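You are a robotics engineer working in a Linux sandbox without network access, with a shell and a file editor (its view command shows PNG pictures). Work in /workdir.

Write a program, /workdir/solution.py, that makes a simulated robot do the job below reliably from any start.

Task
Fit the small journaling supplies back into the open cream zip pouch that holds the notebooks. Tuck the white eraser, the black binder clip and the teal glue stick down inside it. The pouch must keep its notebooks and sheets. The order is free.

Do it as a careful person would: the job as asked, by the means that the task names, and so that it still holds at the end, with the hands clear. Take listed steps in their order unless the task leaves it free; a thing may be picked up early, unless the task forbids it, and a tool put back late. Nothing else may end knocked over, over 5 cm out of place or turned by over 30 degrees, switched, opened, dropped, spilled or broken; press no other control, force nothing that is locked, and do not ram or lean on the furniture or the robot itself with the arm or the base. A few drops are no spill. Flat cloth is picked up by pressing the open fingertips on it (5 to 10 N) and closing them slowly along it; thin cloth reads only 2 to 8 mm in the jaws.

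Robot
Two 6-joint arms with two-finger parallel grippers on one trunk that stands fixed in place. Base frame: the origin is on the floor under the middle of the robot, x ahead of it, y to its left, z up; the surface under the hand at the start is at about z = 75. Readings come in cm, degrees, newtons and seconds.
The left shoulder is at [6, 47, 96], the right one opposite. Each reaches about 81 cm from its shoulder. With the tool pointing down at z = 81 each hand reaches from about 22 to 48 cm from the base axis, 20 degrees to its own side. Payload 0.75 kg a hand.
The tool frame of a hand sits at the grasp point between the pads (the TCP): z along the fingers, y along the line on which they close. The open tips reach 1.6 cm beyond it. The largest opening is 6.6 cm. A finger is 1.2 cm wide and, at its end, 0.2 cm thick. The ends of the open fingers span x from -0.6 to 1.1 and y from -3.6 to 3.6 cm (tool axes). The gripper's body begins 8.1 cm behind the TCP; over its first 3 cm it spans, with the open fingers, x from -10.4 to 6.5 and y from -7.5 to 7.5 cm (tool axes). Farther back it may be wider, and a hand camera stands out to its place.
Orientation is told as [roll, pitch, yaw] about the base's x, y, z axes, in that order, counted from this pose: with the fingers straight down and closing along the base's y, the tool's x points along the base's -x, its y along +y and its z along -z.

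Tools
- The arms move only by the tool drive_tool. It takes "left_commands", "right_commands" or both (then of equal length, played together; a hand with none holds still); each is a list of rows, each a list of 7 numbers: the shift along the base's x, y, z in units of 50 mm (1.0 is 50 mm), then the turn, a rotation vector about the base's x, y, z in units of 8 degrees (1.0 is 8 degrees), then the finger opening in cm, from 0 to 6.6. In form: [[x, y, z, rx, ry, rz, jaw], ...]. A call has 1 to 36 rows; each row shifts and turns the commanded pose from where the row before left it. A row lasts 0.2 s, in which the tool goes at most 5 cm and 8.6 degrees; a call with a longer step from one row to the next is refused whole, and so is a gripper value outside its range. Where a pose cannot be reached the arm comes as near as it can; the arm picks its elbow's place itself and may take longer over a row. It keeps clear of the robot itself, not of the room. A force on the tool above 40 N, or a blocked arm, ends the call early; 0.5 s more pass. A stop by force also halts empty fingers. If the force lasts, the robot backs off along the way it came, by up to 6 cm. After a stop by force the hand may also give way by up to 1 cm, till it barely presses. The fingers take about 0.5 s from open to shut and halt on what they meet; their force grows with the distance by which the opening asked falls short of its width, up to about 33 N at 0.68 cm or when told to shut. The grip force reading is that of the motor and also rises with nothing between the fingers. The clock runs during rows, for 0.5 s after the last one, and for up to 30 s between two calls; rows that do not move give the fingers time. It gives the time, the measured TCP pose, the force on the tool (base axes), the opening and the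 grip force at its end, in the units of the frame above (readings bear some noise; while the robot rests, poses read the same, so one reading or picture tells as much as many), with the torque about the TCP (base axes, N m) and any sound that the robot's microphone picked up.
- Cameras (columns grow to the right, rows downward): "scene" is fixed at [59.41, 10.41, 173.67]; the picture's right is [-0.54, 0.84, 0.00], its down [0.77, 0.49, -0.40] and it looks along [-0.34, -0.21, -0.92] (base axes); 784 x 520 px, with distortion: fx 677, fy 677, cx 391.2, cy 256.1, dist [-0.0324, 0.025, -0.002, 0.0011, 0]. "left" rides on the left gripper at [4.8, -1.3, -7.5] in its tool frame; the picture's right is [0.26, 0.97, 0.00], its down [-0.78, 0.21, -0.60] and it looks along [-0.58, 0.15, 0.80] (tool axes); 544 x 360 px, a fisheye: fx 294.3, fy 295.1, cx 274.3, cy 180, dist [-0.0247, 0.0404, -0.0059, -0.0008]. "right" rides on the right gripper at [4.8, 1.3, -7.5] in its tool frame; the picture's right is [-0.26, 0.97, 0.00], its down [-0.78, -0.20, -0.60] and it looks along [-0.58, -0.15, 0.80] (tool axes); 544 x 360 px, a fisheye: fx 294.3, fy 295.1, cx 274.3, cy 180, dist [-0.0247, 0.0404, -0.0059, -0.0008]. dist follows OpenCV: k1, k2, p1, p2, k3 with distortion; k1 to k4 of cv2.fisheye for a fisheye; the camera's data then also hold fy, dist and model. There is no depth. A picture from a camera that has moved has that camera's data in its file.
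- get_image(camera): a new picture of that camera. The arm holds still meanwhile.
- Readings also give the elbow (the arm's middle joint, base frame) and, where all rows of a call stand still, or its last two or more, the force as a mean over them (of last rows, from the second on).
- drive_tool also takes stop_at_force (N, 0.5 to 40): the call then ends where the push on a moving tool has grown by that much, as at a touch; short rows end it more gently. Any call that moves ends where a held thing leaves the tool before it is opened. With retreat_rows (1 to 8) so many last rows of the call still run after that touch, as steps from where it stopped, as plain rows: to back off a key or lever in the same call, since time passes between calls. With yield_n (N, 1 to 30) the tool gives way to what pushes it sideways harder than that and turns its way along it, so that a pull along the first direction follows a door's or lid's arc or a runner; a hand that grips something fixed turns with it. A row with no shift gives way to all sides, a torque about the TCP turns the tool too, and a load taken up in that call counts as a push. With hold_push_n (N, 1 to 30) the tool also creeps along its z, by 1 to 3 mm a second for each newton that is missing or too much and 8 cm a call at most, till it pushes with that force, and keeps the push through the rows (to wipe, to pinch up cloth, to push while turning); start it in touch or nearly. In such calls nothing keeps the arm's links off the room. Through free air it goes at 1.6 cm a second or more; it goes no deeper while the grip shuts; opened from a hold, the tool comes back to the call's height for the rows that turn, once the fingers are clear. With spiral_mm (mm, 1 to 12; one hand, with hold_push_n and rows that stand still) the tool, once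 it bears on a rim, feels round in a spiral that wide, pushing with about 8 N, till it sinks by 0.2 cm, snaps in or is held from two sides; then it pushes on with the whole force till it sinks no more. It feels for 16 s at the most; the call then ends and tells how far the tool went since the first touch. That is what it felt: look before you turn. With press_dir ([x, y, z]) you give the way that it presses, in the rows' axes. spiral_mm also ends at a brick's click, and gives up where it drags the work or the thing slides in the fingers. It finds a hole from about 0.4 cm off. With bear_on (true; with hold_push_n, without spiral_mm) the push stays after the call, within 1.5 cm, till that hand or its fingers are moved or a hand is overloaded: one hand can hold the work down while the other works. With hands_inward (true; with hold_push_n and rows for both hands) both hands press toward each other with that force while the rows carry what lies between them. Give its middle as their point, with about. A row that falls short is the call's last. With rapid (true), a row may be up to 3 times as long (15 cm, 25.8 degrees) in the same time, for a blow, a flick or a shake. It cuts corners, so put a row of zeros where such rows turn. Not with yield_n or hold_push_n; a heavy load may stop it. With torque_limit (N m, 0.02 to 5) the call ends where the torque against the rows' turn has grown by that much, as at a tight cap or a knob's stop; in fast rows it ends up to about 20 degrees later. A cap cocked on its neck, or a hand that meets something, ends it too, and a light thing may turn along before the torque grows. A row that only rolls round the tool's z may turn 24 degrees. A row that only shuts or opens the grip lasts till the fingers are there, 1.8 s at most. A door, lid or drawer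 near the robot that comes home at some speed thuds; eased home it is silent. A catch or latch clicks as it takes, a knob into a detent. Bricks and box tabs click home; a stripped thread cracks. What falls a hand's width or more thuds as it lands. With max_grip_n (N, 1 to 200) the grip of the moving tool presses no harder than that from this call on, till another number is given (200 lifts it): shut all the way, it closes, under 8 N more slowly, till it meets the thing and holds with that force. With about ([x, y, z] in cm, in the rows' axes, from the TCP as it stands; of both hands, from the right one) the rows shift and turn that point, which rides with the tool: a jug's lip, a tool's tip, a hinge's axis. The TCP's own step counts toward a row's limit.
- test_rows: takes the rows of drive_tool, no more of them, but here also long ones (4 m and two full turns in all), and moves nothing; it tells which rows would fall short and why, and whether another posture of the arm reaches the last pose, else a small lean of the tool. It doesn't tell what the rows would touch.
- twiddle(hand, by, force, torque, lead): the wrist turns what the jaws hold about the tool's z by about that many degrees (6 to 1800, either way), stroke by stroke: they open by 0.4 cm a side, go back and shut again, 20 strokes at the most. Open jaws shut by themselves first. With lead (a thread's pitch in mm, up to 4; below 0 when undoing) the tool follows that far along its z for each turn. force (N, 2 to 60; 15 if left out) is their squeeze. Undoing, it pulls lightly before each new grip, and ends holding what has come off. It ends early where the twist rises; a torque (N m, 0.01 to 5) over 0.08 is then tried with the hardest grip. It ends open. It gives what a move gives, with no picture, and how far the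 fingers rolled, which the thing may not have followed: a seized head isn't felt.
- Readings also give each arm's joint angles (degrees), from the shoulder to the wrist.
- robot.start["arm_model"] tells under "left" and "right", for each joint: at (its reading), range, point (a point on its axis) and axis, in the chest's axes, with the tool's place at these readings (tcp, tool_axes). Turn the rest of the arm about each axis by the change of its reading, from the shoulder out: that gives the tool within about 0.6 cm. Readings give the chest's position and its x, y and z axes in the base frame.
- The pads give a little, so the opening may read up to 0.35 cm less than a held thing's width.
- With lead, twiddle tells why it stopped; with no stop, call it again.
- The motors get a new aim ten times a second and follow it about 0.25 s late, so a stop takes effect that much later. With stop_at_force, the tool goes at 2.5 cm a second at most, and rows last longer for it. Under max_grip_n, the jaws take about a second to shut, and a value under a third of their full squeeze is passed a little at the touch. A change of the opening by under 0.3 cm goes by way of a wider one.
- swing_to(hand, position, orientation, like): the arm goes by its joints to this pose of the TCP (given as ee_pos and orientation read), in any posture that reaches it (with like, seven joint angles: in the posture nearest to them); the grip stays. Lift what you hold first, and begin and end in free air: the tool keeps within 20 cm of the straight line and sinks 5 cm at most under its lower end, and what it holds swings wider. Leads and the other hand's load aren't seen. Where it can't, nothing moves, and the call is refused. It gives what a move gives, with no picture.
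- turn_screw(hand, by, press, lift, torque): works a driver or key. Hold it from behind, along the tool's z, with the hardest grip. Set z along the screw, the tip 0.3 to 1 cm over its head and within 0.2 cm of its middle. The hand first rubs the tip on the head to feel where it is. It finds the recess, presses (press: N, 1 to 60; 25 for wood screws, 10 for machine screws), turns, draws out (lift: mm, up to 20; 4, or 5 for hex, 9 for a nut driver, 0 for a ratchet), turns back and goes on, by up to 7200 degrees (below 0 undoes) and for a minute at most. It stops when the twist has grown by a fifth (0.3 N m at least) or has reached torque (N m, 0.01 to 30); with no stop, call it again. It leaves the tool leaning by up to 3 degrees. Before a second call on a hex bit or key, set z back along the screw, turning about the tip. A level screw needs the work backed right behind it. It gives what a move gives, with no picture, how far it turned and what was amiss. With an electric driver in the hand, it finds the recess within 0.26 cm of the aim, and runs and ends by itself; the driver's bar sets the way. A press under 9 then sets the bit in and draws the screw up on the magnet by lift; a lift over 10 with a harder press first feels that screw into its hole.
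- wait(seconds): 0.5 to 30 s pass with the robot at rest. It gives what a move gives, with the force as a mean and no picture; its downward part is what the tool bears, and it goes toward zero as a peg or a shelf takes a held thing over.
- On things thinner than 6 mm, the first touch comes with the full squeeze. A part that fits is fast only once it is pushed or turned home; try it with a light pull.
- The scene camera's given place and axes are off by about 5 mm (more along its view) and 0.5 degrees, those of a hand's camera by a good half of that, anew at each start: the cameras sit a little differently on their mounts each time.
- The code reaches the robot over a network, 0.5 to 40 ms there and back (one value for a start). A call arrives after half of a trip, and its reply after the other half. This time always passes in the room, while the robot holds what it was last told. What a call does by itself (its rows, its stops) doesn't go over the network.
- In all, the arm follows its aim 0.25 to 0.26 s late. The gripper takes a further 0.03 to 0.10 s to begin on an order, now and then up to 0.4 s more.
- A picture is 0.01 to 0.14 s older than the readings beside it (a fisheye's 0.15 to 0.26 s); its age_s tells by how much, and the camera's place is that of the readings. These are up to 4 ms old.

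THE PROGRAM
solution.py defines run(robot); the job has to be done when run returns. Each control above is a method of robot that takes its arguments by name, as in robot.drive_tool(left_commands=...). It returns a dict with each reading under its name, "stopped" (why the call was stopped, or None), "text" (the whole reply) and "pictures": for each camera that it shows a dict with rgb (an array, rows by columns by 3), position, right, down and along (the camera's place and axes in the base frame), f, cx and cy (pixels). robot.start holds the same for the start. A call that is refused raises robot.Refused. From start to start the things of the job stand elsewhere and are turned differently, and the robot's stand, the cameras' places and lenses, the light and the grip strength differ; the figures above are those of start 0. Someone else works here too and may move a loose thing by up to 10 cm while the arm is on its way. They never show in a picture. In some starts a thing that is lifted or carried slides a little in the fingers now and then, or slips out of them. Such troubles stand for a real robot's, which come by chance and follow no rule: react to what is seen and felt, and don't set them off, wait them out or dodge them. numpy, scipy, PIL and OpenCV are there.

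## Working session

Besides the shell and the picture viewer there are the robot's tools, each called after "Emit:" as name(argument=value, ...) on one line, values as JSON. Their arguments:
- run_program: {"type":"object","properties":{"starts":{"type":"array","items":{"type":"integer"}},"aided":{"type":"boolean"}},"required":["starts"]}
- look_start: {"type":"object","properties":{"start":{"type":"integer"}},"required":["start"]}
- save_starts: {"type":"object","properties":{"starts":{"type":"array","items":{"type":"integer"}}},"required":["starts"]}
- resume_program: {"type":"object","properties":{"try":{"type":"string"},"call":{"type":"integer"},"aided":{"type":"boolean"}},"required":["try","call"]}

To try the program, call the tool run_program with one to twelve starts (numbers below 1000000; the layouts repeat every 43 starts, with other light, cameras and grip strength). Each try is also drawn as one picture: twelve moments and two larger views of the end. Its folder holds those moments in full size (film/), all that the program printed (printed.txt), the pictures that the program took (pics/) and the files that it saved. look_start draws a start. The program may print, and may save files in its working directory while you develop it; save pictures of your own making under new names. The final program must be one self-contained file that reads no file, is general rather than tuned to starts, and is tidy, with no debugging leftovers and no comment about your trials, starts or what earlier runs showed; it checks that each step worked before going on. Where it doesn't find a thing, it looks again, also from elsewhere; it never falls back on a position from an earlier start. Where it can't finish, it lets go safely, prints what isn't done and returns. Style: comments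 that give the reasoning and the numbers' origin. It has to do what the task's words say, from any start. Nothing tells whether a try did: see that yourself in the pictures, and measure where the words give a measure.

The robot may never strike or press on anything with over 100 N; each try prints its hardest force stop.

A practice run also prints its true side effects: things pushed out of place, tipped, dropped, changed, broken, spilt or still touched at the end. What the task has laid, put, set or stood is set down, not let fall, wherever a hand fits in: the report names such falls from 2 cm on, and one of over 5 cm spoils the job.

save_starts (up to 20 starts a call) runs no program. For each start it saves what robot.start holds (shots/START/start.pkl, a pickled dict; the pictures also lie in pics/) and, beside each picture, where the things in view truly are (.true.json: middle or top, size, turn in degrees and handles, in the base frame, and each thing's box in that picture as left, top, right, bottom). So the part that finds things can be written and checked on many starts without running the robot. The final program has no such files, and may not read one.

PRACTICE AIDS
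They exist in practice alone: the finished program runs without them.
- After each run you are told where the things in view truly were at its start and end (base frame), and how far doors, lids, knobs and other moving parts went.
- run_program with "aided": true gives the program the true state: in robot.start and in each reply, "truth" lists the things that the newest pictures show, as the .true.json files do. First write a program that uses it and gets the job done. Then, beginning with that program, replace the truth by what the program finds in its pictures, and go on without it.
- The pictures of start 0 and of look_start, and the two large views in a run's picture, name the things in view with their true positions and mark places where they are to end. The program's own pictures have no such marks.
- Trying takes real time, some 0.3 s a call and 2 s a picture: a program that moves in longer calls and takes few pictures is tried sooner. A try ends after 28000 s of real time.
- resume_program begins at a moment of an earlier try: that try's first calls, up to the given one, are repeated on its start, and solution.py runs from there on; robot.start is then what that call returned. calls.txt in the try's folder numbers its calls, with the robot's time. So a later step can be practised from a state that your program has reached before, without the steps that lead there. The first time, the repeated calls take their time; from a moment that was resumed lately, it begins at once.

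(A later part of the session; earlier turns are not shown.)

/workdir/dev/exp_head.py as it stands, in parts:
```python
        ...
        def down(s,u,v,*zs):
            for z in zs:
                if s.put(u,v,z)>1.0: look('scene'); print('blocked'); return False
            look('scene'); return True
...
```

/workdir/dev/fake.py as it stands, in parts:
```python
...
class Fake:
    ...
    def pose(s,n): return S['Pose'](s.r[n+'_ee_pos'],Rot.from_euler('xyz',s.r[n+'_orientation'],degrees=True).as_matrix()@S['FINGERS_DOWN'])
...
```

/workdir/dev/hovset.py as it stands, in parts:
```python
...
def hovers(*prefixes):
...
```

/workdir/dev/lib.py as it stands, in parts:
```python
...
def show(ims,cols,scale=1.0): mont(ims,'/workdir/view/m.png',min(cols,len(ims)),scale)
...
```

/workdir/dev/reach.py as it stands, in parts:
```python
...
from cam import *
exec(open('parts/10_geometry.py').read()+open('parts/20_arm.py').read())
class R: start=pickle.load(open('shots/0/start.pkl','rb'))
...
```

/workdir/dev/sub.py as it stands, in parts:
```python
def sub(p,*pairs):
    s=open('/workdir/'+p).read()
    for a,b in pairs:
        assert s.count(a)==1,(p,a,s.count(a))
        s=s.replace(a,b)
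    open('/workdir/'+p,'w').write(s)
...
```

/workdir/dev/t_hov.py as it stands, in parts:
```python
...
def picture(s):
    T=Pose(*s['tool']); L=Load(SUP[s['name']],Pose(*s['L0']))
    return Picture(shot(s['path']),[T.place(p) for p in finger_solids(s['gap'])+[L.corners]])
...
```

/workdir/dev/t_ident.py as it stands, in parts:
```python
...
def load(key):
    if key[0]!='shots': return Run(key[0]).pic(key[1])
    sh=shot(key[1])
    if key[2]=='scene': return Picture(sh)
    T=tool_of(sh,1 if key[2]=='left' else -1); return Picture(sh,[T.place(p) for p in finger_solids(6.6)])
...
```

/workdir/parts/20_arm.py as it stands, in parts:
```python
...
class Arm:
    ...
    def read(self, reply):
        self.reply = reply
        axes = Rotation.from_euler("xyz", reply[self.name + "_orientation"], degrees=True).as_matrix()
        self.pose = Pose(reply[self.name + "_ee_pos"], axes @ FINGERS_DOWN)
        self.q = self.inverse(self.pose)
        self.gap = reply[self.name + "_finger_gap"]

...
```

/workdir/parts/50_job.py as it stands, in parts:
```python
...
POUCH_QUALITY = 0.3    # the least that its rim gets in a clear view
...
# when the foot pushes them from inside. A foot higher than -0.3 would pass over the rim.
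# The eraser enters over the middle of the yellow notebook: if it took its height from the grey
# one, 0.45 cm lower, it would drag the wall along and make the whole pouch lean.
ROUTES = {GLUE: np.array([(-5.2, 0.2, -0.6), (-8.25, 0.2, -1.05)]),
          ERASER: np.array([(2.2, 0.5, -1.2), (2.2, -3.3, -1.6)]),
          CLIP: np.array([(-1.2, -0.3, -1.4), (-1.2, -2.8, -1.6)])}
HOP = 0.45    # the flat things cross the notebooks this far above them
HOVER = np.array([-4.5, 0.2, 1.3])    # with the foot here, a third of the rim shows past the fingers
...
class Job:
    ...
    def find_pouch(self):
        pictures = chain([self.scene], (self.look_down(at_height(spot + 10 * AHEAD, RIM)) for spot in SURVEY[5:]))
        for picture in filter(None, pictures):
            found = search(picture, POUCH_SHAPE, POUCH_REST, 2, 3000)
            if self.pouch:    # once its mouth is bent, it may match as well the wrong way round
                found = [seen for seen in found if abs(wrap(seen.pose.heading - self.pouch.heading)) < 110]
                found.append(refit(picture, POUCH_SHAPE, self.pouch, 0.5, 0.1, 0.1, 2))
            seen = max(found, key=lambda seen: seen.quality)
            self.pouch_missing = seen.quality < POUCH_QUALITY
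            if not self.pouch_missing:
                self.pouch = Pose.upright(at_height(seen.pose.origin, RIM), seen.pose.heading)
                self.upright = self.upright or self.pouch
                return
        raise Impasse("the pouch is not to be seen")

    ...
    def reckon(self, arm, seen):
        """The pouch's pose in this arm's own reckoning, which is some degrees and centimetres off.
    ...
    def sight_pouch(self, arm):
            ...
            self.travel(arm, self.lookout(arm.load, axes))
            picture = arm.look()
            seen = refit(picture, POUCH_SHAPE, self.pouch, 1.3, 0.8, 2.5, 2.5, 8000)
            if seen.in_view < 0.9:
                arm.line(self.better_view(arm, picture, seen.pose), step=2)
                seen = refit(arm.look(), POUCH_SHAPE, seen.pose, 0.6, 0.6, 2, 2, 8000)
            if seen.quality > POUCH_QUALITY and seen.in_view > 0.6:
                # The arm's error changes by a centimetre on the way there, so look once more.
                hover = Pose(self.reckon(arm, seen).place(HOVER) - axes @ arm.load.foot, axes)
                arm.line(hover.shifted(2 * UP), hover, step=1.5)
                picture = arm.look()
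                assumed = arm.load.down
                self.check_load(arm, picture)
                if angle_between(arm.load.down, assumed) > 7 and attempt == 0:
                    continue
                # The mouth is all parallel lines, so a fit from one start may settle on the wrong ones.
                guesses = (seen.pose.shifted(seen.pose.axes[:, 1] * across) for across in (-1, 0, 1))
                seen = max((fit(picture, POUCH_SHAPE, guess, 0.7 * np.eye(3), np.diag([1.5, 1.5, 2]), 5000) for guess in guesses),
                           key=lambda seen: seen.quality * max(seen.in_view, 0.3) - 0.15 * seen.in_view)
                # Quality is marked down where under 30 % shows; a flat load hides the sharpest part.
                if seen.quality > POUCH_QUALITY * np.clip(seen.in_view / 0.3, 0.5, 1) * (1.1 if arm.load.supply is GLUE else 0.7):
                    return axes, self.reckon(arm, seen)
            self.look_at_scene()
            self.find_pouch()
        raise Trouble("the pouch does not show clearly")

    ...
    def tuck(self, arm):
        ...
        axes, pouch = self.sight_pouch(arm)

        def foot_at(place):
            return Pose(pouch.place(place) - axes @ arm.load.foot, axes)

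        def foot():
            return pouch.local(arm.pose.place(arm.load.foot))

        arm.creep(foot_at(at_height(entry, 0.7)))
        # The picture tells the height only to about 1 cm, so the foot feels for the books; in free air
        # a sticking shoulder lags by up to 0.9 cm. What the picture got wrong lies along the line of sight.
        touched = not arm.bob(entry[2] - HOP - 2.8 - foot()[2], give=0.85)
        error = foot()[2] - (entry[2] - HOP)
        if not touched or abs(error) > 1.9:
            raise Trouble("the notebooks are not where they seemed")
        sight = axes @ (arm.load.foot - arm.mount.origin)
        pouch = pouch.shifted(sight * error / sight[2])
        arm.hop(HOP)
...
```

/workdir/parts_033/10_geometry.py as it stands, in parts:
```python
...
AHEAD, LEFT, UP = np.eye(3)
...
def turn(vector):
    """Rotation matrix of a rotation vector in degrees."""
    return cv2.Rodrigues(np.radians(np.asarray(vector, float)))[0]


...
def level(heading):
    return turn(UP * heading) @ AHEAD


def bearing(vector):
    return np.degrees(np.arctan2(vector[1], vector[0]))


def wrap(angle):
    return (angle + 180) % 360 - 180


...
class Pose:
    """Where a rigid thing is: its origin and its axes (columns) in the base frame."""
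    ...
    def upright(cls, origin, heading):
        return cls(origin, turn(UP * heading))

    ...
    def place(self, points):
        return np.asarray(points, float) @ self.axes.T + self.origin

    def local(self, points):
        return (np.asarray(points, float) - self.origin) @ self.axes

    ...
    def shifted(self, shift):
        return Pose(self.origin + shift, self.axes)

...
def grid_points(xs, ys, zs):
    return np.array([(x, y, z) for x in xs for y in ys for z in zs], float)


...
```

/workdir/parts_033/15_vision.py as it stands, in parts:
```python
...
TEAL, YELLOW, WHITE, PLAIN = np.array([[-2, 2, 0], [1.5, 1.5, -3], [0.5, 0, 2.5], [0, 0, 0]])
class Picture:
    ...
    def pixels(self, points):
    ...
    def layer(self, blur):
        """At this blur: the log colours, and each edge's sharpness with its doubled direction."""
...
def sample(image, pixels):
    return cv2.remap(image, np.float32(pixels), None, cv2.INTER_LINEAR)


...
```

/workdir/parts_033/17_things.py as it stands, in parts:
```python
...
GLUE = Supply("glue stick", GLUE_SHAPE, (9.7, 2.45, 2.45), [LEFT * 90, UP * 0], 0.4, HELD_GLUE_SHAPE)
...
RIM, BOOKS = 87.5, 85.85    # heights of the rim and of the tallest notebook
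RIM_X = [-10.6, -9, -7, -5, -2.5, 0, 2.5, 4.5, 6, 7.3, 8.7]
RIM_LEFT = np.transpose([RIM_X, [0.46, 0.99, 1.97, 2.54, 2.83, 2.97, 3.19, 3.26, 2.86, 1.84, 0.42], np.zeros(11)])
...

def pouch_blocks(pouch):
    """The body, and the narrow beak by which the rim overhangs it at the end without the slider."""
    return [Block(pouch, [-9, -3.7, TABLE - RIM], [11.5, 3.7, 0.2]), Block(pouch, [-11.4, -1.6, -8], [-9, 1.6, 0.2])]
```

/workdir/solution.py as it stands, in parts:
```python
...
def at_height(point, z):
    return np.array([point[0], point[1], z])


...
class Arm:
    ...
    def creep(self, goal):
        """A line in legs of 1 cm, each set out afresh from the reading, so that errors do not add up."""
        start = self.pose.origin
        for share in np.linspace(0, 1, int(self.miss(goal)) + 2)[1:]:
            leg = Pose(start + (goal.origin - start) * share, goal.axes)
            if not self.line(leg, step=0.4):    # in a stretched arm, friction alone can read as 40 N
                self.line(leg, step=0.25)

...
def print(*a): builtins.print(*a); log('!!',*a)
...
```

```bash
cd /workdir && cp -r parts parts_036 && cp dev/tail_plain.py dev/tail.py && python - <<'E'
exec(open('/workdir/dev/sub.py').read())
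sub('parts/17_things.py',('''def pouch_blocks(pouch):''','''def centred_on_books(picture, pouch):
    """The pouch's pose, shifted sideways onto the yellow notebook's covers; None if they do not show.

    Between the fingers, the near rim is hard to tell from the wall below it, while the covers are
    the only thin yellow lines. The load may hide the far one, so a single line is the near one."""
    ys = np.arange(-60, 61) / 20
    strip = grid_points(np.arange(-7.5, -2, 0.1), ys, [BOOKS - RIM]).reshape(-1, len(ys), 3)
    yellow = sample(picture.layer(0.8)[0], picture.pixels(pouch.place(strip))) @ YELLOW
    ridges = cv2.morphologyEx(yellow, cv2.MORPH_TOPHAT, np.ones((1, 13)))
    lines = cv2.blur(np.clip((ridges - 0.3) / 0.6, 0, 1), (3, 1)).mean(0)    # a cover stands out by about 1
    near, far = COVERS if pouch.local(picture.camera.origin)[1] < 0 else COVERS[::-1]
    shifts = ys[20:-20]
    merits = np.interp(near + shifts, ys, lines) + 0.7 * np.interp(far + shifts, ys, lines)
    return pouch.shifted(pouch.axes[:, 1] * shifts[merits.argmax()]) if merits.max() > 0.2 else None


def pouch_blocks(pouch):'''),
('''RIM_X = [''','''COVERS = -0.45, 0.6    # y of the yellow notebook's two covers
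RIM_X = ['''))
sub('parts/50_job.py',
('''                hover = Pose(self.reckon(arm, seen).place(HOVER) - axes @ arm.load.foot, axes)
''','''                # A flat load hangs a little beyond the yellow notebook, so as not to hide it.
                flat = arm.load.supply is not GLUE
                beyond = level(bearing(axes[:, 2])) * (0.5 + 0.3 * attempt) * flat
                hover = Pose(self.reckon(arm, seen).place(HOVER) + beyond - axes @ arm.load.foot, axes)
'''),
('''                # Quality is marked down where under 30 % shows; a flat load hides the sharpest part.
                if seen.quality > POUCH_QUALITY * np.clip(seen.in_view / 0.3, 0.5, 1) * (1.1 if arm.load.supply is GLUE else 0.7):
                    return axes, self.reckon(arm, seen)
''','''                # Quality is marked down where under 30 % shows; a flat load hides the sharpest part.
                clear = seen.quality > POUCH_QUALITY * np.clip(seen.in_view / 0.3, 0.5, 1) * (0.7 if flat else 1.1)
                if clear and (pose := centred_on_books(picture, seen.pose) if flat else seen.pose):
                    return axes, self.reckon(arm, pose)
'''),
('hover = Pose(self.reckon(arm, seen).place(HOVER) + beyond','hover = Pose(self.reckon(arm, seen.pose).place(HOVER) + beyond'),
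('''wrap(seen.pose.heading - self.pouch.heading)
        return Pose.upright(foot - turn(UP * heading) @ seen.pose.local(foot), heading)''','''wrap(seen.heading - self.pouch.heading)
        return Pose.upright(foot - turn(UP * heading) @ seen.local(foot), heading)'''),
('''(-1.2, -0.3, -1.4), (-1.2, -2.8, -1.6)''','''(-1.2, 0.2, -1.4), (-1.2, -2.9, -1.6)'''),
('''# The eraser enters over the middle of the yellow notebook: if it took its height from the grey
# one, 0.45 cm lower, it would drag the wall along and make the whole pouch lean.''','''# They enter over the yellow notebook and take their height from it; the grey one is 0.45 cm lower.
# Pushed 1 cm too far, they drag the wall down with them, and the whole pouch leans or topples.'''),
)
s=open('parts/10_geometry.py').read()
open('parts/10_geometry.py','w').write('''"""Tuck the glue stick, the eraser and the binder clip into the open zip pouch.

Things are found by fitting their outlines to the pictures: roughly with the scene camera, then
closely with a hand's camera. Each is taken by one end, turned to hang foot down, led through the
pouch's mouth and let down into a gap beside the notebooks. The arms are soft and their readings
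are some degrees off, so the last centimetres go by the hand's own camera and by touch."""
'''+s)
E
grep -n "reckon" parts/*.py; head -12 parts/10_geometry.py
```

```text
parts/50_job.py:460:    def reckon(self, arm, seen):
parts/50_job.py:461:        """The pouch's pose in this arm's own reckoning, which is some degrees and centimetres off.
parts/50_job.py:486:                hover = Pose(self.reckon(arm, seen.pose).place(HOVER) + beyond - axes @ arm.load.foot, axes)
parts/50_job.py:500:                    return axes, self.reckon(arm, pose)
"""Tuck the glue stick, the eraser and the binder clip into the open zip pouch.

Things are found by fitting their outlines to the pictures: roughly with the scene camera, then
closely with a hand's camera. Each is taken by one end, turned to hang foot down, led through the
pouch's mouth and let down into a gap beside the notebooks. The arms are soft and their readings
are some degrees off, so the last centimetres go by the hand's own camera and by touch."""
from contextlib import suppress
from copy import copy
from itertools import chain, product

import cv2
import numpy as np
```

```bash
cd /workdir && python - <<'E'
exec(open('/workdir/dev/sub.py').read())
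sub('parts/50_job.py',
('''        arm.creep(foot_at(at_height(entry, 0.7)))
''','''        # The shoulder's arc will draw the foot back by 0.4 cm on its way down.
        arm.creep(foot_at(at_height(entry, 0.7)).shifted(0.4 * level(bearing(pouch.origin - arm.shoulder))))
'''),
('(2.2, 0.5, -1.2)','(2.2, 0.1, -1.2)'),('(-1.2, 0.2, -1.4)','(-1.2, 0.1, -1.4)'))
E
cat > /tmp/t4.py <<'E'
exec(open('/workdir/dev/hovset.py').read())
for h in hovers('036'):
    if h['sup'] is GLUE: continue
    p=centred_on_books(h['P'],h['pose']); print(h['run'],h['k'],p and h['pose'].local(p.origin).round(2))
E
python /tmp/t4.py; sh build.sh; python -m pyflakes solution.py 2>&1 | head
```

```text
036_start161 107_right [0. 0. 0.]
036_start161 202_right [-0.   1.3  0. ]
036_start162 127_right [ 0.  -0.4  0. ]
036_start162 268_right [0.   1.05 0.  ]
036_start163 173_right [-0.    0.05 -0.  ]
036_start163 267_right [0. 0. 0.]
036_start164 101_left [ 0.   0.1 -0. ]
036_start164 194_left [0.  0.1 0. ]
036_start165 141_left [-0.    0.05  0.  ]
036_start165 236_left [ 0.    0.05 -0.  ]
036_start166 206_right [-0.    0.05 -0.  ]
036_start166 300_right [-0.    0.45 -0.  ]
036_start167 172_right [ 0.    0.05 -0.  ]
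036_start167 265_right [ 0.   0.8 -0. ]
036_start174 139_right [0.   0.25 0.  ]
036_start174 232_right [-0.    0.45 -0.  ]
036_start190 142_right [0.  0.5 0. ]
036_start190 240_right [-0.    0.55  0.  ]
036_start194 107_right [-0.    0.25 -0.  ]
python3.13: No module named pyflakes
```

Emit:
run_program(starts=[168,169,170,171,172,173,175,176,177,178,140,148], aided=true)

```text
start 168: the program ran to its end; ended at 560 s after 439 calls; force stops 0; side effects: none; picture: runs/037_start168/film.png
truly, at the start (base frame, cm): glue stick middle [43.3, 26.3, 79.8], turned -136.0 degrees; canvas zip pouch middle [62.1, -0.5, 80.8]; eraser middle [39.8, 4.2, 75.6], turned -177.0 degrees; binder clip middle [45.2, -7.6, 75.8], turned 86.0 degrees
truly, at the end (base frame, cm): glue stick middle [54.1, 0.4, 81.0], turned 174.0 degrees; canvas zip pouch middle [62.3, -0.7, 80.6]; eraser middle [64.8, -4.0, 78.5], turned 68.0 degrees; binder clip middle [60.0, -3.8, 84.9], turned 176.0 degrees
truly, parts that move: black sticker album cover turns from 0 (shut) to 180 (open) degrees: -0 at the start, -0 to -0 on the way, -0 at the end; white memo book cover turns from 0 (shut) to 180 (open) degrees: -0 at the start, -0 to -0 on the way, -0 at the end; yellow notebook cover turns from 0 (shut) to 180 (open) degrees: 0 at the start, 0 to 0.1 on the way, -0 at the end; grey notebook cover turns from 0 (shut) to 180 (open) degrees: -0 at the start, -0 to -0 on the way, -0 at the end; zip pull turns from 0 (shut) to 25 (open) degrees: -5.5 at the start, -5.5 to 25 on the way, 25 at the end; key ring turns from 0 (shut) to 120 (open) degrees: -3.5 at the start, -28.3 to -3.5 on the way, -21.4 at the end; lobster clasp turns from 0 (shut) to 110 (open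) degrees: -20.3 at the start, -22.6 to -11.4 on the way, -14 at the end; pink sticker book cover turns from 0 (shut) to 180 (open) degrees: -0 at the start, -0 to -0 on the way, -0 at the end
eraser: it is no longer where it was
eraser: it slipped out of the fingers
All three are in the pouch.

start 169: the program ran to its end; ended at 446 s after 361 calls; force stops 0; side effects: none; picture: runs/037_start169/film.png
truly, at the start (base frame, cm): glue stick middle [23.6, 10.3, 79.8], turned 41.0 degrees; canvas zip pouch middle [67.1, -5.5, 80.8]; eraser middle [34.0, 3.1, 75.6], turned -118.0 degrees; binder clip middle [34.2, -25.4, 75.8], turned 65.0 degrees; pen middle [56.0, -32.1, 76.0], turned -142.0 degrees; mesh pen pouch middle [58.2, -33.5, 76.5]; pink sticker book cover middle [59.4, -28.4, 75.5], turned to -0.0 degrees (shut 0.0, open 180.0); brush pen middle [58.7, -32.7, 76.1], turned 43.0 degrees; pink sticker book middle [59.3, -28.3, 75.2], turned -45.0 degrees; highlighter middle [60.9, -33.7, 76.5], turned 43.0 degrees; pen middle [61.2, -36.0, 76.1], turned -137.0 degrees; sticker sheet middle [66.3, -8.0, 80.7], its own corners [[60.5, -7.3, 75.1], [72.0, -8.9, 75.1], [72.1, -8.5, 86.2], [60.6, -7.0, 86.2]], 10% lying open; kraft card middle [66.6, -8.2, 80.7], its own corners [[62.2, -7.8, 75.1], [71.1, -8.9, 75.1], [71.1, -8.5, 86.3], [62.2, -7.4, 86.3]], 12% lying open; sticker sheet middle [66.3, -7.8, 80.5], its own corners [[60.2, -7.1, 75.1], [72.3, -8.7, 75.1], [72.4, -8.5, 85.9], [60.3, -6.9, 85.9]], 10% lying open; grey notebook middle [67.0, -7.0, 80.2], turned 83.0 degrees; page flag dispenser middle [64.4, -33.3, 75.3], turned -45.0 degrees
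truly, at the end (base frame, cm): glue stick middle [58.8, -4.8, 80.8], turned -47.0 degrees; canvas zip pouch middle [66.9, -5.8, 80.6]; eraser middle [66.0, -8.3, 78.9], turned 14.0 degrees; binder clip middle [61.6, -7.9, 77.8], turned 173.0 degrees
truly, parts that move: pink sticker book cover turns from 0 (shut) to 180 (open) degrees: -0 at the start, -0 to -0 on the way, -0 at the end; black sticker album cover turns from 0 (shut) to 180 (open) degrees: -0 at the start, -0 to -0 on the way, -0 at the end; white memo book cover turns from 0 (shut) to 180 (open) degrees: -0 at the start, -0 to -0 on the way, -0 at the end; yellow notebook cover turns from 0 (shut) to 180 (open) degrees: 0 at the start, 0 to 0 on the way, -0 at the end; grey notebook cover turns from 0 (shut) to 180 (open) degrees: -0 at the start, -0 to -0 on the way, -0 at the end; zip pull turns from 0 (shut) to 25 (open) degrees: -5.5 at the start, -6.2 to 25 on the way, 25 at the end; lobster clasp turns from 0 (shut) to 110 (open) degrees: -1.4 at the start, -17.5 to -1.4 on the way, -17.5 at the end; key ring turns from 0 (shut) to 120 (open) degrees: -3.5 at the start, -29.2 to -3.5 on the way, -26.6 at the end
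All three are in the pouch.

start 170: the program ran to its end; ended at 414 s after 326 calls; force stops 0; side effects: none; picture: runs/037_start170/film.png
truly, at the start (base frame, cm): glue stick middle [24.1, 27.8, 79.8], turned 51.0 degrees; canvas zip pouch middle [40.8, 47.1, 80.8]; eraser middle [23.9, 10.9, 75.6], turned -172.0 degrees; binder clip middle [53.0, 0.1, 75.8], turned -4.0 degrees; zip pull middle [48.6, 51.6, 87.7], turned to -5.5 degrees (shut 0.0, open 25.0); sticker sheet middle [41.9, 44.8, 80.7], its own corners [[37.4, 41.1, 75.1], [46.6, 48.2, 75.1], [46.4, 48.5, 86.2], [37.1, 41.5, 86.2]], 10% lying open; kraft card middle [42.3, 44.9, 80.7], its own corners [[38.9, 42.0, 75.1], [46.0, 47.5, 75.1], [45.7, 47.9, 86.3], [38.6, 42.3, 86.3]], 12% lying open; key ring middle [49.4, 50.5, 86.8], turned to -3.5 degrees (shut 0.0, open 120.0); yellow notebook cover middle [40.8, 48.0, 80.7], turned to 0.0 degrees (shut 0.0, open 180.0); grey notebook cover middle [41.2, 46.7, 80.3], turned to -0.0 degrees (shut 0.0, open 180.0); grey notebook middle [41.8, 46.0, 80.2], turned 128.0 degrees; yellow notebook middle [41.3, 47.5, 80.8], turned 127.0 degrees; white memo book cover middle [39.8, 49.2, 80.4], turned to -0.0 degrees (shut 0.0, open 180.0); white memo book middle [40.2, 48.7, 80.3], turned -45.0 degrees; black sticker album middle [39.6, 49.4, 79.9], turned -52.0 degrees
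truly, at the end (base frame, cm): glue stick middle [34.7, 42.6, 80.9], turned -135.0 degrees; canvas zip pouch middle [41.5, 47.3, 80.6]; binder clip middle [42.0, 45.0, 83.7], turned 35.0 degrees
truly, parts that move: zip pull turns from 0 (shut) to 25 (open) degrees: -5.5 at the start, -5.5 to 25 on the way, 25 at the end; key ring turns from 0 (shut) to 120 (open) degrees: -3.5 at the start, -31.3 to -2.5 on the way, -23.1 at the end; yellow notebook cover turns from 0 (shut) to 180 (open) degrees: 0 at the start, 0 to 0 on the way, -0 at the end; grey notebook cover turns from 0 (shut) to 180 (open) degrees: -0 at the start, -0 to -0 on the way, -0 at the end; white memo book cover turns from 0 (shut) to 180 (open) degrees: -0 at the start, -0 to -0 on the way, -0 at the end; pink sticker book cover turns from 0 (shut) to 180 (open) degrees: -0 at the start, -0 to -0 on the way, -0 at the end; lobster clasp turns from 0 (shut) to 110 (open) degrees: -1.4 at the start, -29.1 to -1.4 on the way, -19.5 at the end; acrylic charm turns from 0 (shut) to 120 (open) degrees: -6.6 at the start, -90.9 to -6.6 on the way, -90.9 at the end
binder clip: it is no longer where it was
All three are in the pouch.

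start 171: the program ran to its end; ended at 486 s after 402 calls; force stops 1, the hardest at 48 N; side effects: none; picture: runs/037_start171/film.png
truly, at the start (base frame, cm): glue stick middle [42.7, 21.6, 79.8], turned -51.0 degrees; canvas zip pouch middle [57.1, -5.5, 80.8]; eraser middle [30.9, -5.4, 75.6], turned 53.0 degrees; binder clip middle [20.7, -11.7, 75.8], turned 127.0 degrees; sticker sheet middle [56.3, -8.0, 80.7], its own corners [[50.5, -7.3, 75.1], [62.0, -8.9, 75.1], [62.1, -8.5, 86.2], [50.6, -7.0, 86.2]], 10% lying open; sticker sheet middle [56.3, -7.8, 80.5], its own corners [[50.2, -7.1, 75.1], [62.3, -8.7, 75.1], [62.4, -8.5, 85.9], [50.3, -6.9, 85.9]], 10% lying open; kraft card middle [56.6, -8.2, 80.7], its own corners [[52.2, -7.8, 75.1], [61.1, -8.9, 75.1], [61.1, -8.5, 86.3], [52.2, -7.4, 86.3]], 12% lying open; grey notebook middle [57.0, -7.0, 80.2], turned 83.0 degrees; grey notebook cover middle [57.1, -6.2, 80.3], turned to -0.0 degrees (shut 0.0, open 180.0); yellow notebook middle [57.7, -5.6, 80.8], turned 82.0 degrees; yellow notebook cover middle [57.8, -4.9, 80.7], turned to 0.0 degrees (shut 0.0, open 180.0); white memo book middle [57.9, -4.0, 80.3], turned -90.0 degrees; white memo book cover middle [58.0, -3.3, 80.4], turned to -0.0 degrees (shut 0.0, open 180.0); black sticker album middle [57.9, -3.1, 79.9], turned -97.0 degrees; black sticker album cover middle [57.9, -2.8, 80.0], turned to -0.0 degrees (shut 0.0, open 180.0); pen middle [46.0, -32.1, 76.0], turned -142.0 degrees
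truly, at the end (base frame, cm): glue stick middle [49.1, -4.6, 81.0], turned -102.0 degrees; canvas zip pouch middle [57.2, -5.8, 80.6]; eraser middle [58.4, -8.5, 78.8], turned 132.0 degrees; binder clip middle [53.5, -8.2, 77.3], turned 172.0 degrees
truly, parts that move: grey notebook cover turns from 0 (shut) to 180 (open) degrees: -0 at the start, -0 to -0 on the way, -0 at the end; yellow notebook cover turns from 0 (shut) to 180 (open) degrees: 0 at the start, 0 to 0 on the way, -0 at the end; white memo book cover turns from 0 (shut) to 180 (open) degrees: -0 at the start, -0 to -0 on the way, -0 at the end; black sticker album cover turns from 0 (shut) to 180 (open) degrees: -0 at the start, -0 to -0 on the way, -0 at the end; zip pull turns from 0 (shut) to 25 (open) degrees: -5.5 at the start, -5.5 to 25 on the way, 25 at the end; key ring turns from 0 (shut) to 120 (open) degrees: -3.5 at the start, -27.3 to -3.5 on the way, -24.2 at the end; pink sticker book cover turns from 0 (shut) to 180 (open) degrees: -0 at the start, -0 to -0 on the way, -0 at the end; lobster clasp turns from 0 (shut) to 110 (open) degrees: -18.5 at the start, -20.5 to -15.2 on the way, -15.2 at the end
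eraser: it is no longer where it was
All three are in the pouch.

start 172: the program ran to its end; ended at 344 s after 290 calls; force stops 0; side effects: none; picture: runs/037_start172/film.png
truly, at the start (base frame, cm): glue stick middle [35.1, 12.5, 79.8], turned 152.0 degrees; canvas zip pouch middle [57.1, -15.5, 80.8]; eraser middle [39.0, -5.3, 75.6], turned 21.0 degrees; binder clip middle [36.7, -11.7, 75.8], turned -101.0 degrees; sticker sheet middle [56.3, -17.9, 80.7], its own corners [[50.5, -17.3, 75.1], [62.0, -18.9, 75.1], [62.1, -18.5, 86.2], [50.6, -17.0, 86.2]], 10% lying open; sticker sheet middle [56.3, -17.8, 80.5], its own corners [[50.2, -17.1, 75.1], [62.3, -18.7, 75.1], [62.4, -18.5, 85.9], [50.3, -16.9, 85.9]], 10% lying open; kraft card middle [56.6, -18.2, 80.7], its own corners [[52.2, -17.8, 75.1], [61.1, -18.9, 75.1], [61.1, -18.5, 86.3], [52.2, -17.4, 86.3]], 12% lying open; grey notebook middle [57.0, -17.0, 80.2], turned 83.0 degrees; grey notebook cover middle [57.2, -16.2, 80.3], turned to -0.0 degrees (shut 0.0, open 180.0); yellow notebook middle [57.7, -15.6, 80.8], turned 82.0 degrees; yellow notebook cover middle [57.8, -14.9, 80.7], turned to 0.0 degrees (shut 0.0, open 180.0); white memo book middle [57.9, -13.9, 80.3], turned -90.0 degrees; white memo book cover middle [58.0, -13.3, 80.4], turned to -0.0 degrees (shut 0.0, open 180.0); black sticker album cover middle [57.9, -12.8, 80.0], turned to -0.0 degrees (shut 0.0, open 180.0); zip pull middle [65.9, -17.8, 87.7], turned to -5.5 degrees (shut 0.0, open 25.0); key ring middle [65.6, -19.2, 86.8], turned to -3.5 degrees (shut 0.0, open 120.0)
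truly, at the end (base frame, cm): glue stick middle [49.6, -14.8, 80.9], turned -179.0 degrees; canvas zip pouch middle [57.7, -16.0, 80.6]; eraser middle [61.7, -19.1, 79.0], turned 173.0 degrees; binder clip middle [55.5, -18.5, 77.8], turned 173.0 degrees
truly, parts that move: grey notebook cover turns from 0 (shut) to 180 (open) degrees: -0 at the start, -0 to -0 on the way, -0 at the end; yellow notebook cover turns from 0 (shut) to 180 (open) degrees: 0 at the start, 0 to 0 on the way, -0 at the end; white memo book cover turns from 0 (shut) to 180 (open) degrees: -0 at the start, -0 to -0 on the way, -0 at the end; black sticker album cover turns from 0 (shut) to 180 (open) degrees: -0 at the start, -0 to -0 on the way, -0 at the end; zip pull turns from 0 (shut) to 25 (open) degrees: -5.5 at the start, -5.5 to 25 on the way, 25 at the end; key ring turns from 0 (shut) to 120 (open) degrees: -3.5 at the start, -29.4 to -2.6 on the way, -18.2 at the end; lobster clasp turns from 0 (shut) to 110 (open) degrees: -1.4 at the start, -25.9 to -1.4 on the way, -17.5 at the end; pink sticker book cover turns from 0 (shut) to 180 (open) degrees: -0 at the start, -0 to -0 on the way, -0 at the end
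All three are in the pouch.

start 173: the program ran to its end; ended at 518 s after 372 calls; force stops 0; side effects: none; picture: runs/037_start173/film.png
truly, at the start (base frame, cm): glue stick middle [31.9, 11.5, 79.8], turned -37.0 degrees; canvas zip pouch middle [67.1, -5.5, 80.8]; eraser middle [22.1, 4.1, 75.6], turned -95.0 degrees; binder clip middle [39.3, -12.8, 75.8], turned 17.0 degrees; pen middle [56.0, -32.1, 76.0], turned -142.0 degrees; pink sticker book cover middle [59.4, -28.4, 75.5], turned to -0.0 degrees (shut 0.0, open 180.0); pink sticker book middle [59.3, -28.3, 75.2], turned -45.0 degrees; mesh pen pouch middle [58.2, -33.5, 76.5]; brush pen middle [58.7, -32.7, 76.1], turned 43.0 degrees; sticker sheet middle [66.3, -8.0, 80.7], its own corners [[60.5, -7.3, 75.1], [72.0, -8.9, 75.1], [72.1, -8.5, 86.2], [60.6, -7.0, 86.2]], 10% lying open; sticker sheet middle [66.3, -7.8, 80.5], its own corners [[60.2, -7.1, 75.1], [72.3, -8.7, 75.1], [72.4, -8.5, 85.9], [60.3, -6.9, 85.9]], 10% lying open; kraft card middle [66.6, -8.2, 80.7], its own corners [[62.2, -7.8, 75.1], [71.1, -8.9, 75.1], [71.1, -8.5, 86.3], [62.2, -7.4, 86.3]], 12% lying open
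truly, at the end (base frame, cm): glue stick middle [59.1, -4.7, 80.7], turned -93.0 degrees; canvas zip pouch middle [67.2, -5.8, 80.6]; eraser middle [68.2, -8.4, 78.4], turned -43.0 degrees; binder clip middle [64.2, -8.4, 77.9], turned 172.0 degrees
truly, parts that move: pink sticker book cover turns from 0 (shut) to 180 (open) degrees: -0 at the start, -0 to -0 on the way, -0 at the end; white memo book cover turns from 0 (shut) to 180 (open) degrees: -0 at the start, -0 to -0 on the way, -0 at the end; yellow notebook cover turns from 0 (shut) to 180 (open) degrees: 0 at the start, 0 to 0 on the way, -0 at the end; grey notebook cover turns from 0 (shut) to 180 (open) degrees: -0 at the start, -0 to -0 on the way, -0 at the end; zip pull turns from 0 (shut) to 25 (open) degrees: -5.5 at the start, -5.5 to 25 on the way, 25 at the end; acrylic charm turns from 0 (shut) to 120 (open) degrees: -6.6 at the start, -96.4 to -6.6 on the way, -96.4 at the end; key ring turns from 0 (shut) to 120 (open) degrees: -3.5 at the start, -30.3 to -3.5 on the way, -24.1 at the end; lobster clasp turns from 0 (shut) to 110 (open) degrees: -1.4 at the start, -20.6 to -1.4 on the way, -15.8 at the end
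eraser: it is not to be seen
All three are in the pouch.

start 175: the program ran to its end; ended at 537 s after 412 calls; force stops 0; side effects: none; picture: runs/037_start175/film.png
truly, at the start (base frame, cm): glue stick middle [34.6, 3.3, 79.8], turned 26.0 degrees; canvas zip pouch middle [57.1, -5.5, 80.8]; eraser middle [32.2, -20.8, 75.6], turned -65.0 degrees; binder clip middle [35.0, -42.1, 75.8], turned 72.0 degrees; index card middle [39.8, 61.0, 75.0], its own corners [[36.1, 66.2, 75.0], [36.1, 55.7, 75.0], [43.5, 55.7, 75.0], [43.5, 66.2, 75.0]], 100% lying open; chipboard card middle [55.0, 48.0, 75.1], turned -86.0 degrees; sketch pad middle [51.0, 64.0, 75.4], turned -90.0 degrees; rubber stamp middle [69.5, 45.0, 78.9], turned -82.0 degrees; ink pad middle [71.0, 56.5, 75.8], turned -90.0 degrees; rubber stamp middle [76.0, 45.5, 78.9], turned -96.0 degrees
truly, at the end (base frame, cm): glue stick middle [48.8, -4.6, 80.9], turned 50.0 degrees; canvas zip pouch middle [56.9, -5.8, 80.5]; eraser middle [61.3, -9.0, 78.1], turned -7.0 degrees; binder clip middle [55.2, -8.4, 80.9], turned 173.0 degrees
truly, parts that move: white memo book cover turns from 0 (shut) to 180 (open) degrees: -0 at the start, -0 to -0 on the way, -0 at the end; yellow notebook cover turns from 0 (shut) to 180 (open) degrees: 0 at the start, 0 to 0 on the way, -0 at the end; zip pull turns from 0 (shut) to 25 (open) degrees: -5.5 at the start, -5.5 to 25 on the way, 25 at the end; lobster clasp turns from 0 (shut) to 110 (open) degrees: -1.4 at the start, -18.8 to -1.4 on the way, -8.6 at the end; black sticker album cover turns from 0 (shut) to 180 (open) degrees: -0 at the start, -0 to -0 on the way, -0 at the end; grey notebook cover turns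 from 0 (shut) to 180 (open) degrees: -0 at the start, -0 to -0 on the way, -0 at the end; pink sticker book cover turns from 0 (shut) to 180 (open) degrees: -0 at the start, -0 to -0 on the way, -0 at the end; jump ring turns from 0 (shut) to 110 (open) degrees: 2.7 at the start, 2.7 to 2.7 on the way, 2.7 at the end
glue stick: it slipped out of the fingers
eraser: the grip is not sound
eraser: it slipped out of the fingers
binder clip: it slipped out of the fingers
All three are in the pouch.

start 176: the program ran to its end; ended at 425 s after 351 calls; force stops 0; side effects: none; picture: runs/037_start176/film.png
truly, at the start (base frame, cm): glue stick middle [20.8, 18.6, 79.8], turned -147.0 degrees; canvas zip pouch middle [57.1, -5.5, 80.8]; eraser middle [23.3, 6.3, 75.6], turned 97.0 degrees; binder clip middle [42.2, 1.5, 75.8], turned 16.0 degrees; sticker sheet middle [56.3, -7.9, 80.7], its own corners [[50.5, -7.3, 75.1], [62.0, -8.9, 75.1], [62.1, -8.5, 86.2], [50.6, -7.0, 86.2]], 10% lying open; sticker sheet middle [56.3, -7.8, 80.5], its own corners [[50.2, -7.1, 75.1], [62.3, -8.7, 75.1], [62.4, -8.5, 85.9], [50.3, -6.9, 85.9]], 10% lying open; kraft card middle [56.6, -8.2, 80.7], its own corners [[52.2, -7.8, 75.1], [61.1, -8.9, 75.1], [61.1, -8.5, 86.3], [52.2, -7.4, 86.3]], 12% lying open; grey notebook middle [57.0, -7.0, 80.2], turned 83.0 degrees; yellow notebook cover middle [57.8, -4.9, 80.7], turned to 0.0 degrees (shut 0.0, open 180.0); yellow notebook middle [57.7, -5.6, 80.8], turned 82.0 degrees; white memo book middle [57.9, -3.9, 80.3], turned -90.0 degrees; white memo book cover middle [58.0, -3.3, 80.4], turned to -0.0 degrees (shut 0.0, open 180.0); zip pull middle [65.9, -7.8, 87.7], turned to -5.5 degrees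 (shut 0.0, open 25.0); lobster clasp middle [65.7, -10.3, 84.7], turned to -1.4 degrees (shut 0.0, open 110.0); pink sticker book cover middle [49.4, -28.4, 75.5], turned to -0.0 degrees (shut 0.0, open 180.0); pink sticker book middle [49.3, -28.3, 75.2], turned -45.0 degrees
truly, at the end (base frame, cm): glue stick middle [49.0, -4.7, 80.9], turned -37.0 degrees; canvas zip pouch middle [57.1, -5.8, 80.6]; binder clip middle [55.1, -8.6, 77.9], turned 173.0 degrees
truly, parts that move: yellow notebook cover turns from 0 (shut) to 180 (open) degrees: 0 at the start, 0 to 0 on the way, -0 at the end; white memo book cover turns from 0 (shut) to 180 (open) degrees: -0 at the start, -0 to -0 on the way, -0 at the end; zip pull turns from 0 (shut) to 25 (open) degrees: -5.5 at the start, -5.5 to 25 on the way, 25 at the end; lobster clasp turns from 0 (shut) to 110 (open) degrees: -1.4 at the start, -20.3 to -1.4 on the way, -12.8 at the end; pink sticker book cover turns from 0 (shut) to 180 (open) degrees: -0 at the start, -0 to -0 on the way, -0 at the end; acrylic charm turns from 0 (shut) to 120 (open) degrees: -6.6 at the start, -92.1 to -6.6 on the way, -90.5 at the end; key ring turns from 0 (shut) to 120 (open) degrees: -3.5 at the start, -31.4 to -2.5 on the way, -21.2 at the end; grey notebook cover turns from 0 (shut) to 180 (open) degrees: -0 at the start, -0 to -0 on the way, -0 at the end
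All three are in the pouch.

start 177: the program ran to its end; ended at 477 s after 415 calls; force stops 0; side effects: none; picture: runs/037_start177/film.png
truly, at the start (base frame, cm): glue stick middle [44.6, 7.0, 79.8], turned -7.0 degrees; canvas zip pouch middle [67.1, -15.5, 80.8]; eraser middle [40.4, -6.0, 75.6], turned 68.0 degrees; binder clip middle [25.3, -25.8, 75.8], turned 146.0 degrees; sticker sheet middle [66.3, -18.0, 80.7], its own corners [[60.5, -17.3, 75.1], [72.0, -18.9, 75.1], [72.1, -18.5, 86.2], [60.6, -17.0, 86.2]], 10% lying open; kraft card middle [66.6, -18.2, 80.7], its own corners [[62.2, -17.8, 75.1], [71.1, -18.9, 75.1], [71.1, -18.5, 86.3], [62.2, -17.4, 86.3]], 12% lying open; grey notebook middle [67.0, -17.0, 80.2], turned 83.0 degrees; grey notebook cover middle [67.1, -16.2, 80.3], turned to -0.0 degrees (shut 0.0, open 180.0); yellow notebook middle [67.7, -15.6, 80.8], turned 82.0 degrees; yellow notebook cover middle [67.8, -14.9, 80.7], turned to 0.0 degrees (shut 0.0, open 180.0); white memo book middle [67.9, -14.0, 80.3], turned -90.0 degrees; pen middle [56.0, -42.1, 76.0], turned -142.0 degrees; white memo book cover middle [68.0, -13.3, 80.4], turned to -0.0 degrees (shut 0.0, open 180.0); black sticker album middle [67.9, -13.1, 79.9], turned -97.0 degrees; pink sticker book cover middle [59.4, -38.4, 75.5], turned to -0.0 degrees (shut 0.0, open 180.0); black sticker album cover middle [67.9, -12.8, 80.0], turned to -0.0 degrees (shut 0.0, open 180.0)
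truly, at the end (base frame, cm): glue stick middle [58.7, -15.1, 81.0], turned 27.0 degrees; canvas zip pouch middle [66.8, -15.9, 80.6]; eraser middle [67.4, -19.0, 78.5], turned 87.0 degrees; binder clip middle [62.9, -18.2, 80.2], turned 173.0 degrees
truly, parts that move: grey notebook cover turns from 0 (shut) to 180 (open) degrees: -0 at the start, -0 to -0 on the way, -0 at the end; yellow notebook cover turns from 0 (shut) to 180 (open) degrees: 0 at the start, 0 to 0 on the way, -0 at the end; white memo book cover turns from 0 (shut) to 180 (open) degrees: -0 at the start, -0 to -0 on the way, -0 at the end; pink sticker book cover turns from 0 (shut) to 180 (open) degrees: -0 at the start, -0 to -0 on the way, -0 at the end; black sticker album cover turns from 0 (shut) to 180 (open) degrees: -0 at the start, -0 to -0 on the way, -0 at the end; zip pull turns from 0 (shut) to 25 (open) degrees: -5.5 at the start, -5.5 to 25 on the way, 25 at the end; lobster clasp turns from 0 (shut) to 110 (open) degrees: -1.4 at the start, -21.9 to -1.4 on the way, -17.9 at the end; key ring turns from 0 (shut) to 120 (open) degrees: -3.5 at the start, -31.3 to -3 on the way, -28.7 at the end
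binder clip: it is no longer where it was
All three are in the pouch.

start 178: the program ran to its end; ended at 430 s after 349 calls; force stops 0; side effects: none; picture: runs/037_start178/film.png
truly, at the start (base frame, cm): glue stick middle [30.6, 29.3, 79.8], turned 20.0 degrees; canvas zip pouch middle [57.1, -5.5, 80.8]; eraser middle [41.6, -2.5, 75.6], turned 123.0 degrees; binder clip middle [42.0, -13.4, 75.8], turned 58.0 degrees; sticker sheet middle [56.3, -7.9, 80.7], its own corners [[50.5, -7.3, 75.1], [62.0, -8.9, 75.1], [62.1, -8.5, 86.2], [50.6, -7.0, 86.2]], 10% lying open; sticker sheet middle [56.3, -7.8, 80.5], its own corners [[50.2, -7.1, 75.1], [62.3, -8.7, 75.1], [62.4, -8.5, 85.9], [50.3, -6.9, 85.9]], 10% lying open; kraft card middle [56.6, -8.2, 80.7], its own corners [[52.2, -7.8, 75.1], [61.1, -8.9, 75.1], [61.1, -8.5, 86.3], [52.2, -7.4, 86.3]], 12% lying open; grey notebook middle [57.0, -7.0, 80.2], turned 83.0 degrees; grey notebook cover middle [57.2, -6.2, 80.3], turned to -0.0 degrees (shut 0.0, open 180.0); yellow notebook middle [57.7, -5.6, 80.8], turned 82.0 degrees; yellow notebook cover middle [57.8, -4.9, 80.7], turned to 0.0 degrees (shut 0.0, open 180.0); white memo book middle [57.9, -3.9, 80.3], turned -90.0 degrees; white memo book cover middle [58.0, -3.3, 80.4], turned to -0.0 degrees (shut 0.0, open 180.0); black sticker album cover middle [57.9, -2.8, 80.0], turned to -0.0 degrees (shut 0.0, open 180.0); pen middle [46.0, -32.1, 76.0], turned -142.0 degrees; pink sticker book cover middle [49.4, -28.4, 75.5], turned to -0.0 degrees (shut 0.0, open 180.0)
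truly, at the end (base frame, cm): glue stick middle [49.0, -4.4, 81.0], turned -101.0 degrees; canvas zip pouch middle [57.1, -5.7, 80.6]; eraser middle [61.4, -8.9, 77.1], turned -7.0 degrees; binder clip middle [55.0, -8.6, 78.3], turned 172.0 degrees
truly, parts that move: grey notebook cover turns from 0 (shut) to 180 (open) degrees: -0 at the start, -0 to -0 on the way, -0 at the end; yellow notebook cover turns from 0 (shut) to 180 (open) degrees: 0 at the start, 0 to 0 on the way, -0 at the end; white memo book cover turns from 0 (shut) to 180 (open) degrees: -0 at the start, -0 to -0 on the way, -0 at the end; black sticker album cover turns from 0 (shut) to 180 (open) degrees: -0 at the start, -0 to -0 on the way, -0 at the end; pink sticker book cover turns from 0 (shut) to 180 (open) degrees: -0 at the start, -0 to -0 on the way, -0 at the end; zip pull turns from 0 (shut) to 25 (open) degrees: -5.5 at the start, -5.5 to 25 on the way, 25 at the end; key ring turns from 0 (shut) to 120 (open) degrees: -3.5 at the start, -30 to -3.5 on the way, -21.7 at the end; acrylic charm turns from 0 (shut) to 120 (open) degrees: -81.6 at the start, -91.2 to -81.2 on the way, -89.7 at the end
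eraser: it is no longer where it was
All three are in the pouch.

start 140: the program ran to its end; ended at 592 s after 479 calls; force stops 1, the hardest at 40 N; side effects: sticker album was pushed out of place; grey notebook was pushed out of place; memo book was pushed out of place; yellow notebook was pushed out of place; pouch was pushed out of place; sticker sheet was pushed out of place; picture: runs/037_start140/film.png
truly, at the start (base frame, cm): glue stick middle [37.8, 35.1, 79.8], turned -127.0 degrees; canvas zip pouch middle [62.1, -0.5, 80.8]; eraser middle [31.5, -2.1, 75.6], turned -128.0 degrees; binder clip middle [23.5, 7.0, 75.8], turned -79.0 degrees; sticker sheet middle [61.3, -3.0, 80.7], its own corners [[55.5, -2.3, 75.1], [67.0, -3.9, 75.1], [67.1, -3.5, 86.2], [55.6, -2.0, 86.2]], 10% lying open; sticker sheet middle [61.3, -2.8, 80.5], its own corners [[55.2, -2.1, 75.1], [67.3, -3.7, 75.1], [67.4, -3.5, 85.9], [55.3, -1.9, 85.9]], 10% lying open; kraft card middle [61.6, -3.2, 80.7], its own corners [[57.2, -2.8, 75.1], [66.1, -3.9, 75.1], [66.1, -3.5, 86.3], [57.2, -2.4, 86.3]], 12% lying open; grey notebook middle [62.0, -2.0, 80.2], turned 83.0 degrees; grey notebook cover middle [62.2, -1.2, 80.3], turned to -0.0 degrees (shut 0.0, open 180.0); yellow notebook middle [62.7, -0.6, 80.8], turned 82.0 degrees; yellow notebook cover middle [62.8, 0.1, 80.7], turned to 0.0 degrees (shut 0.0, open 180.0); white memo book middle [62.9, 1.0, 80.3], turned -90.0 degrees; white memo book cover middle [63.0, 1.7, 80.4], turned to -0.0 degrees (shut 0.0, open 180.0); black sticker album middle [62.9, 1.9, 79.9], turned -97.0 degrees; pen middle [51.0, -27.1, 76.0], turned -142.0 degrees; pink sticker book cover middle [54.4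, -23.4, 75.5], turned to -0.0 degrees (shut 0.0, open 180.0)
truly, at the end (base frame, cm): canvas zip pouch middle [60.7, -9.6, 78.0]; binder clip middle [56.6, -16.2, 77.9], turned 165.0 degrees; yellow notebook cover middle [61.4, -10.7, 78.8], turned to -0.0 degrees (shut 0.0, open 180.0); yellow notebook middle [61.4, -10.7, 78.1], turned -98.0 degrees; grey notebook middle [61.0, -10.0, 76.8], turned -98.0 degrees; sticker sheet middle [60.2, -10.0, 76.0], its own corners [[54.6, -4.1, 76.8], [66.8, -5.3, 76.7], [65.8, -15.9, 75.2], [53.6, -14.8, 75.2]], 100% lying open; sticker sheet middle [61.1, -9.2, 75.3], its own corners [[56.3, -2.9, 75.4], [67.7, -4.7, 76.2], [66.0, -15.6, 75.2], [54.6, -13.8, 75.3]], 100% lying open; kraft card middle [61.2, -9.3, 75.3], its own corners [[57.6, -3.1, 75.4], [66.5, -4.5, 76.0], [64.8, -15.5, 75.1], [55.9, -14.1, 75.2]], 100% lying open; acrylic charm middle [74.1, -14.0, 76.4], turned to 37.8 degrees (shut 0.0, open 120.0); pink sticker book cover middle [54.4, -23.5, 75.5], turned to -0.0 degrees (shut 0.0, open 180.0); pink sticker book middle [54.3, -23.4, 75.2], turned -45.0 degrees; paper scrap middle [69.9, 14.6, 75.0], its own corners [[69.2, 15.0, 75.0], [70.3, 13.8, 75.0], [70.6, 14.2, 75.0], [69.6, 15.4, 75.0]], 100% lying open; pen middle [51.0, -27.2, 76.0], turned -141.0 degrees; brush pen middle [53.7, -27.8, 76.1], turned 43.0 degrees; highlighter middle [55.9, -28.7, 76.4], turned 43.0 degrees; page flag dispenser middle [59.4, -28.3, 75.3], turned -45.0 degrees
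truly, parts that move: grey notebook cover turns from 0 (shut) to 180 (open) degrees: -0 at the start, -0 to -0 on the way, -0 at the end; yellow notebook cover turns from 0 (shut) to 180 (open) degrees: 0 at the start, 0 to 2.2 on the way, -0 at the end; white memo book cover turns from 0 (shut) to 180 (open) degrees: -0 at the start, -0 to -0 on the way, -0 at the end; pink sticker book cover turns from 0 (shut) to 180 (open) degrees: -0 at the start, -0 to -0 on the way, -0 at the end; zip pull turns from 0 (shut) to 25 (open) degrees: -5.5 at the start, -5.8 to 25 on the way, 15 at the end; lobster clasp turns from 0 (shut) to 110 (open) degrees: -1.4 at the start, -22.2 to -1.4 on the way, -18.5 at the end; key ring turns from 0 (shut) to 120 (open) degrees: -3.5 at the start, -28.2 to -1.6 on the way, -23.7 at the end; black sticker album cover turns from 0 (shut) to 180 (open) degrees: -0 at the start, -0 to -0 on the way, -0 at the end
glue stick: it slipped out of the fingers
eraser: it is no longer where it was
binder clip: it is not to be seen
pouch tipped

start 148: the program ran to its end; ended at 574 s after 429 calls; force stops 0; side effects: none; picture: runs/037_start148/film.png
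truly, at the start (base frame, cm): glue stick middle [46.4, 13.8, 79.8], turned -53.0 degrees; canvas zip pouch middle [62.1, 4.5, 80.8]; eraser middle [35.0, 5.4, 75.6], turned -125.0 degrees; binder clip middle [24.5, 1.0, 75.8], turned -47.0 degrees; pen middle [51.0, -22.1, 76.0], turned -142.0 degrees; sticker sheet middle [61.3, 2.0, 80.7], its own corners [[55.5, 2.7, 75.1], [67.0, 1.1, 75.1], [67.1, 1.5, 86.2], [55.6, 3.0, 86.2]], 10% lying open; sticker sheet middle [61.3, 2.2, 80.5], its own corners [[55.2, 2.9, 75.1], [67.3, 1.3, 75.1], [67.4, 1.5, 85.9], [55.3, 3.1, 85.9]], 10% lying open; kraft card middle [61.6, 1.8, 80.7], its own corners [[57.2, 2.2, 75.1], [66.1, 1.1, 75.1], [66.1, 1.5, 86.3], [57.2, 2.6, 86.3]], 12% lying open; pink sticker book cover middle [54.4, -18.4, 75.5], turned to -0.0 degrees (shut 0.0, open 180.0); pink sticker book middle [54.3, -18.3, 75.2], turned -45.0 degrees; grey notebook middle [62.0, 3.0, 80.2], turned 83.0 degrees; mesh pen pouch middle [53.2, -23.5, 76.5]; brush pen middle [53.7, -22.7, 76.1], turned 43.0 degrees; grey notebook cover middle [62.2, 3.8, 80.3], turned to -0.0 degrees (shut 0.0, open 180.0); yellow notebook middle [62.7, 4.4, 80.8], turned 82.0 degrees; white memo book cover middle [63.0, 6.7, 80.4], turned to -0.0 degrees (shut 0.0, open 180.0)
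truly, at the end (base frame, cm): glue stick middle [53.9, 5.2, 81.0], turned 105.0 degrees; canvas zip pouch middle [62.0, 4.1, 80.6]
truly, parts that move: pink sticker book cover turns from 0 (shut) to 180 (open) degrees: -0 at the start, -0 to -0 on the way, -0 at the end; grey notebook cover turns from 0 (shut) to 180 (open) degrees: -0 at the start, -0 to -0 on the way, -0 at the end; white memo book cover turns from 0 (shut) to 180 (open) degrees: -0 at the start, -0 to -0 on the way, -0 at the end; yellow notebook cover turns from 0 (shut) to 180 (open) degrees: 0 at the start, 0 to 0 on the way, -0 at the end; black sticker album cover turns from 0 (shut) to 180 (open) degrees: -0 at the start, -0 to -0 on the way, -0 at the end; zip pull turns from 0 (shut) to 25 (open) degrees: -5.5 at the start, -5.5 to 25 on the way, 25 at the end; lobster clasp turns from 0 (shut) to 110 (open) degrees: -1.4 at the start, -20.9 to -1.4 on the way, -15.2 at the end; key ring turns from 0 (shut) to 120 (open) degrees: -3.5 at the start, -28.8 to -3 on the way, -25.3 at the end
glue stick: the grip is not sound
eraser: it is no longer where it was
All three are in the pouch.
```

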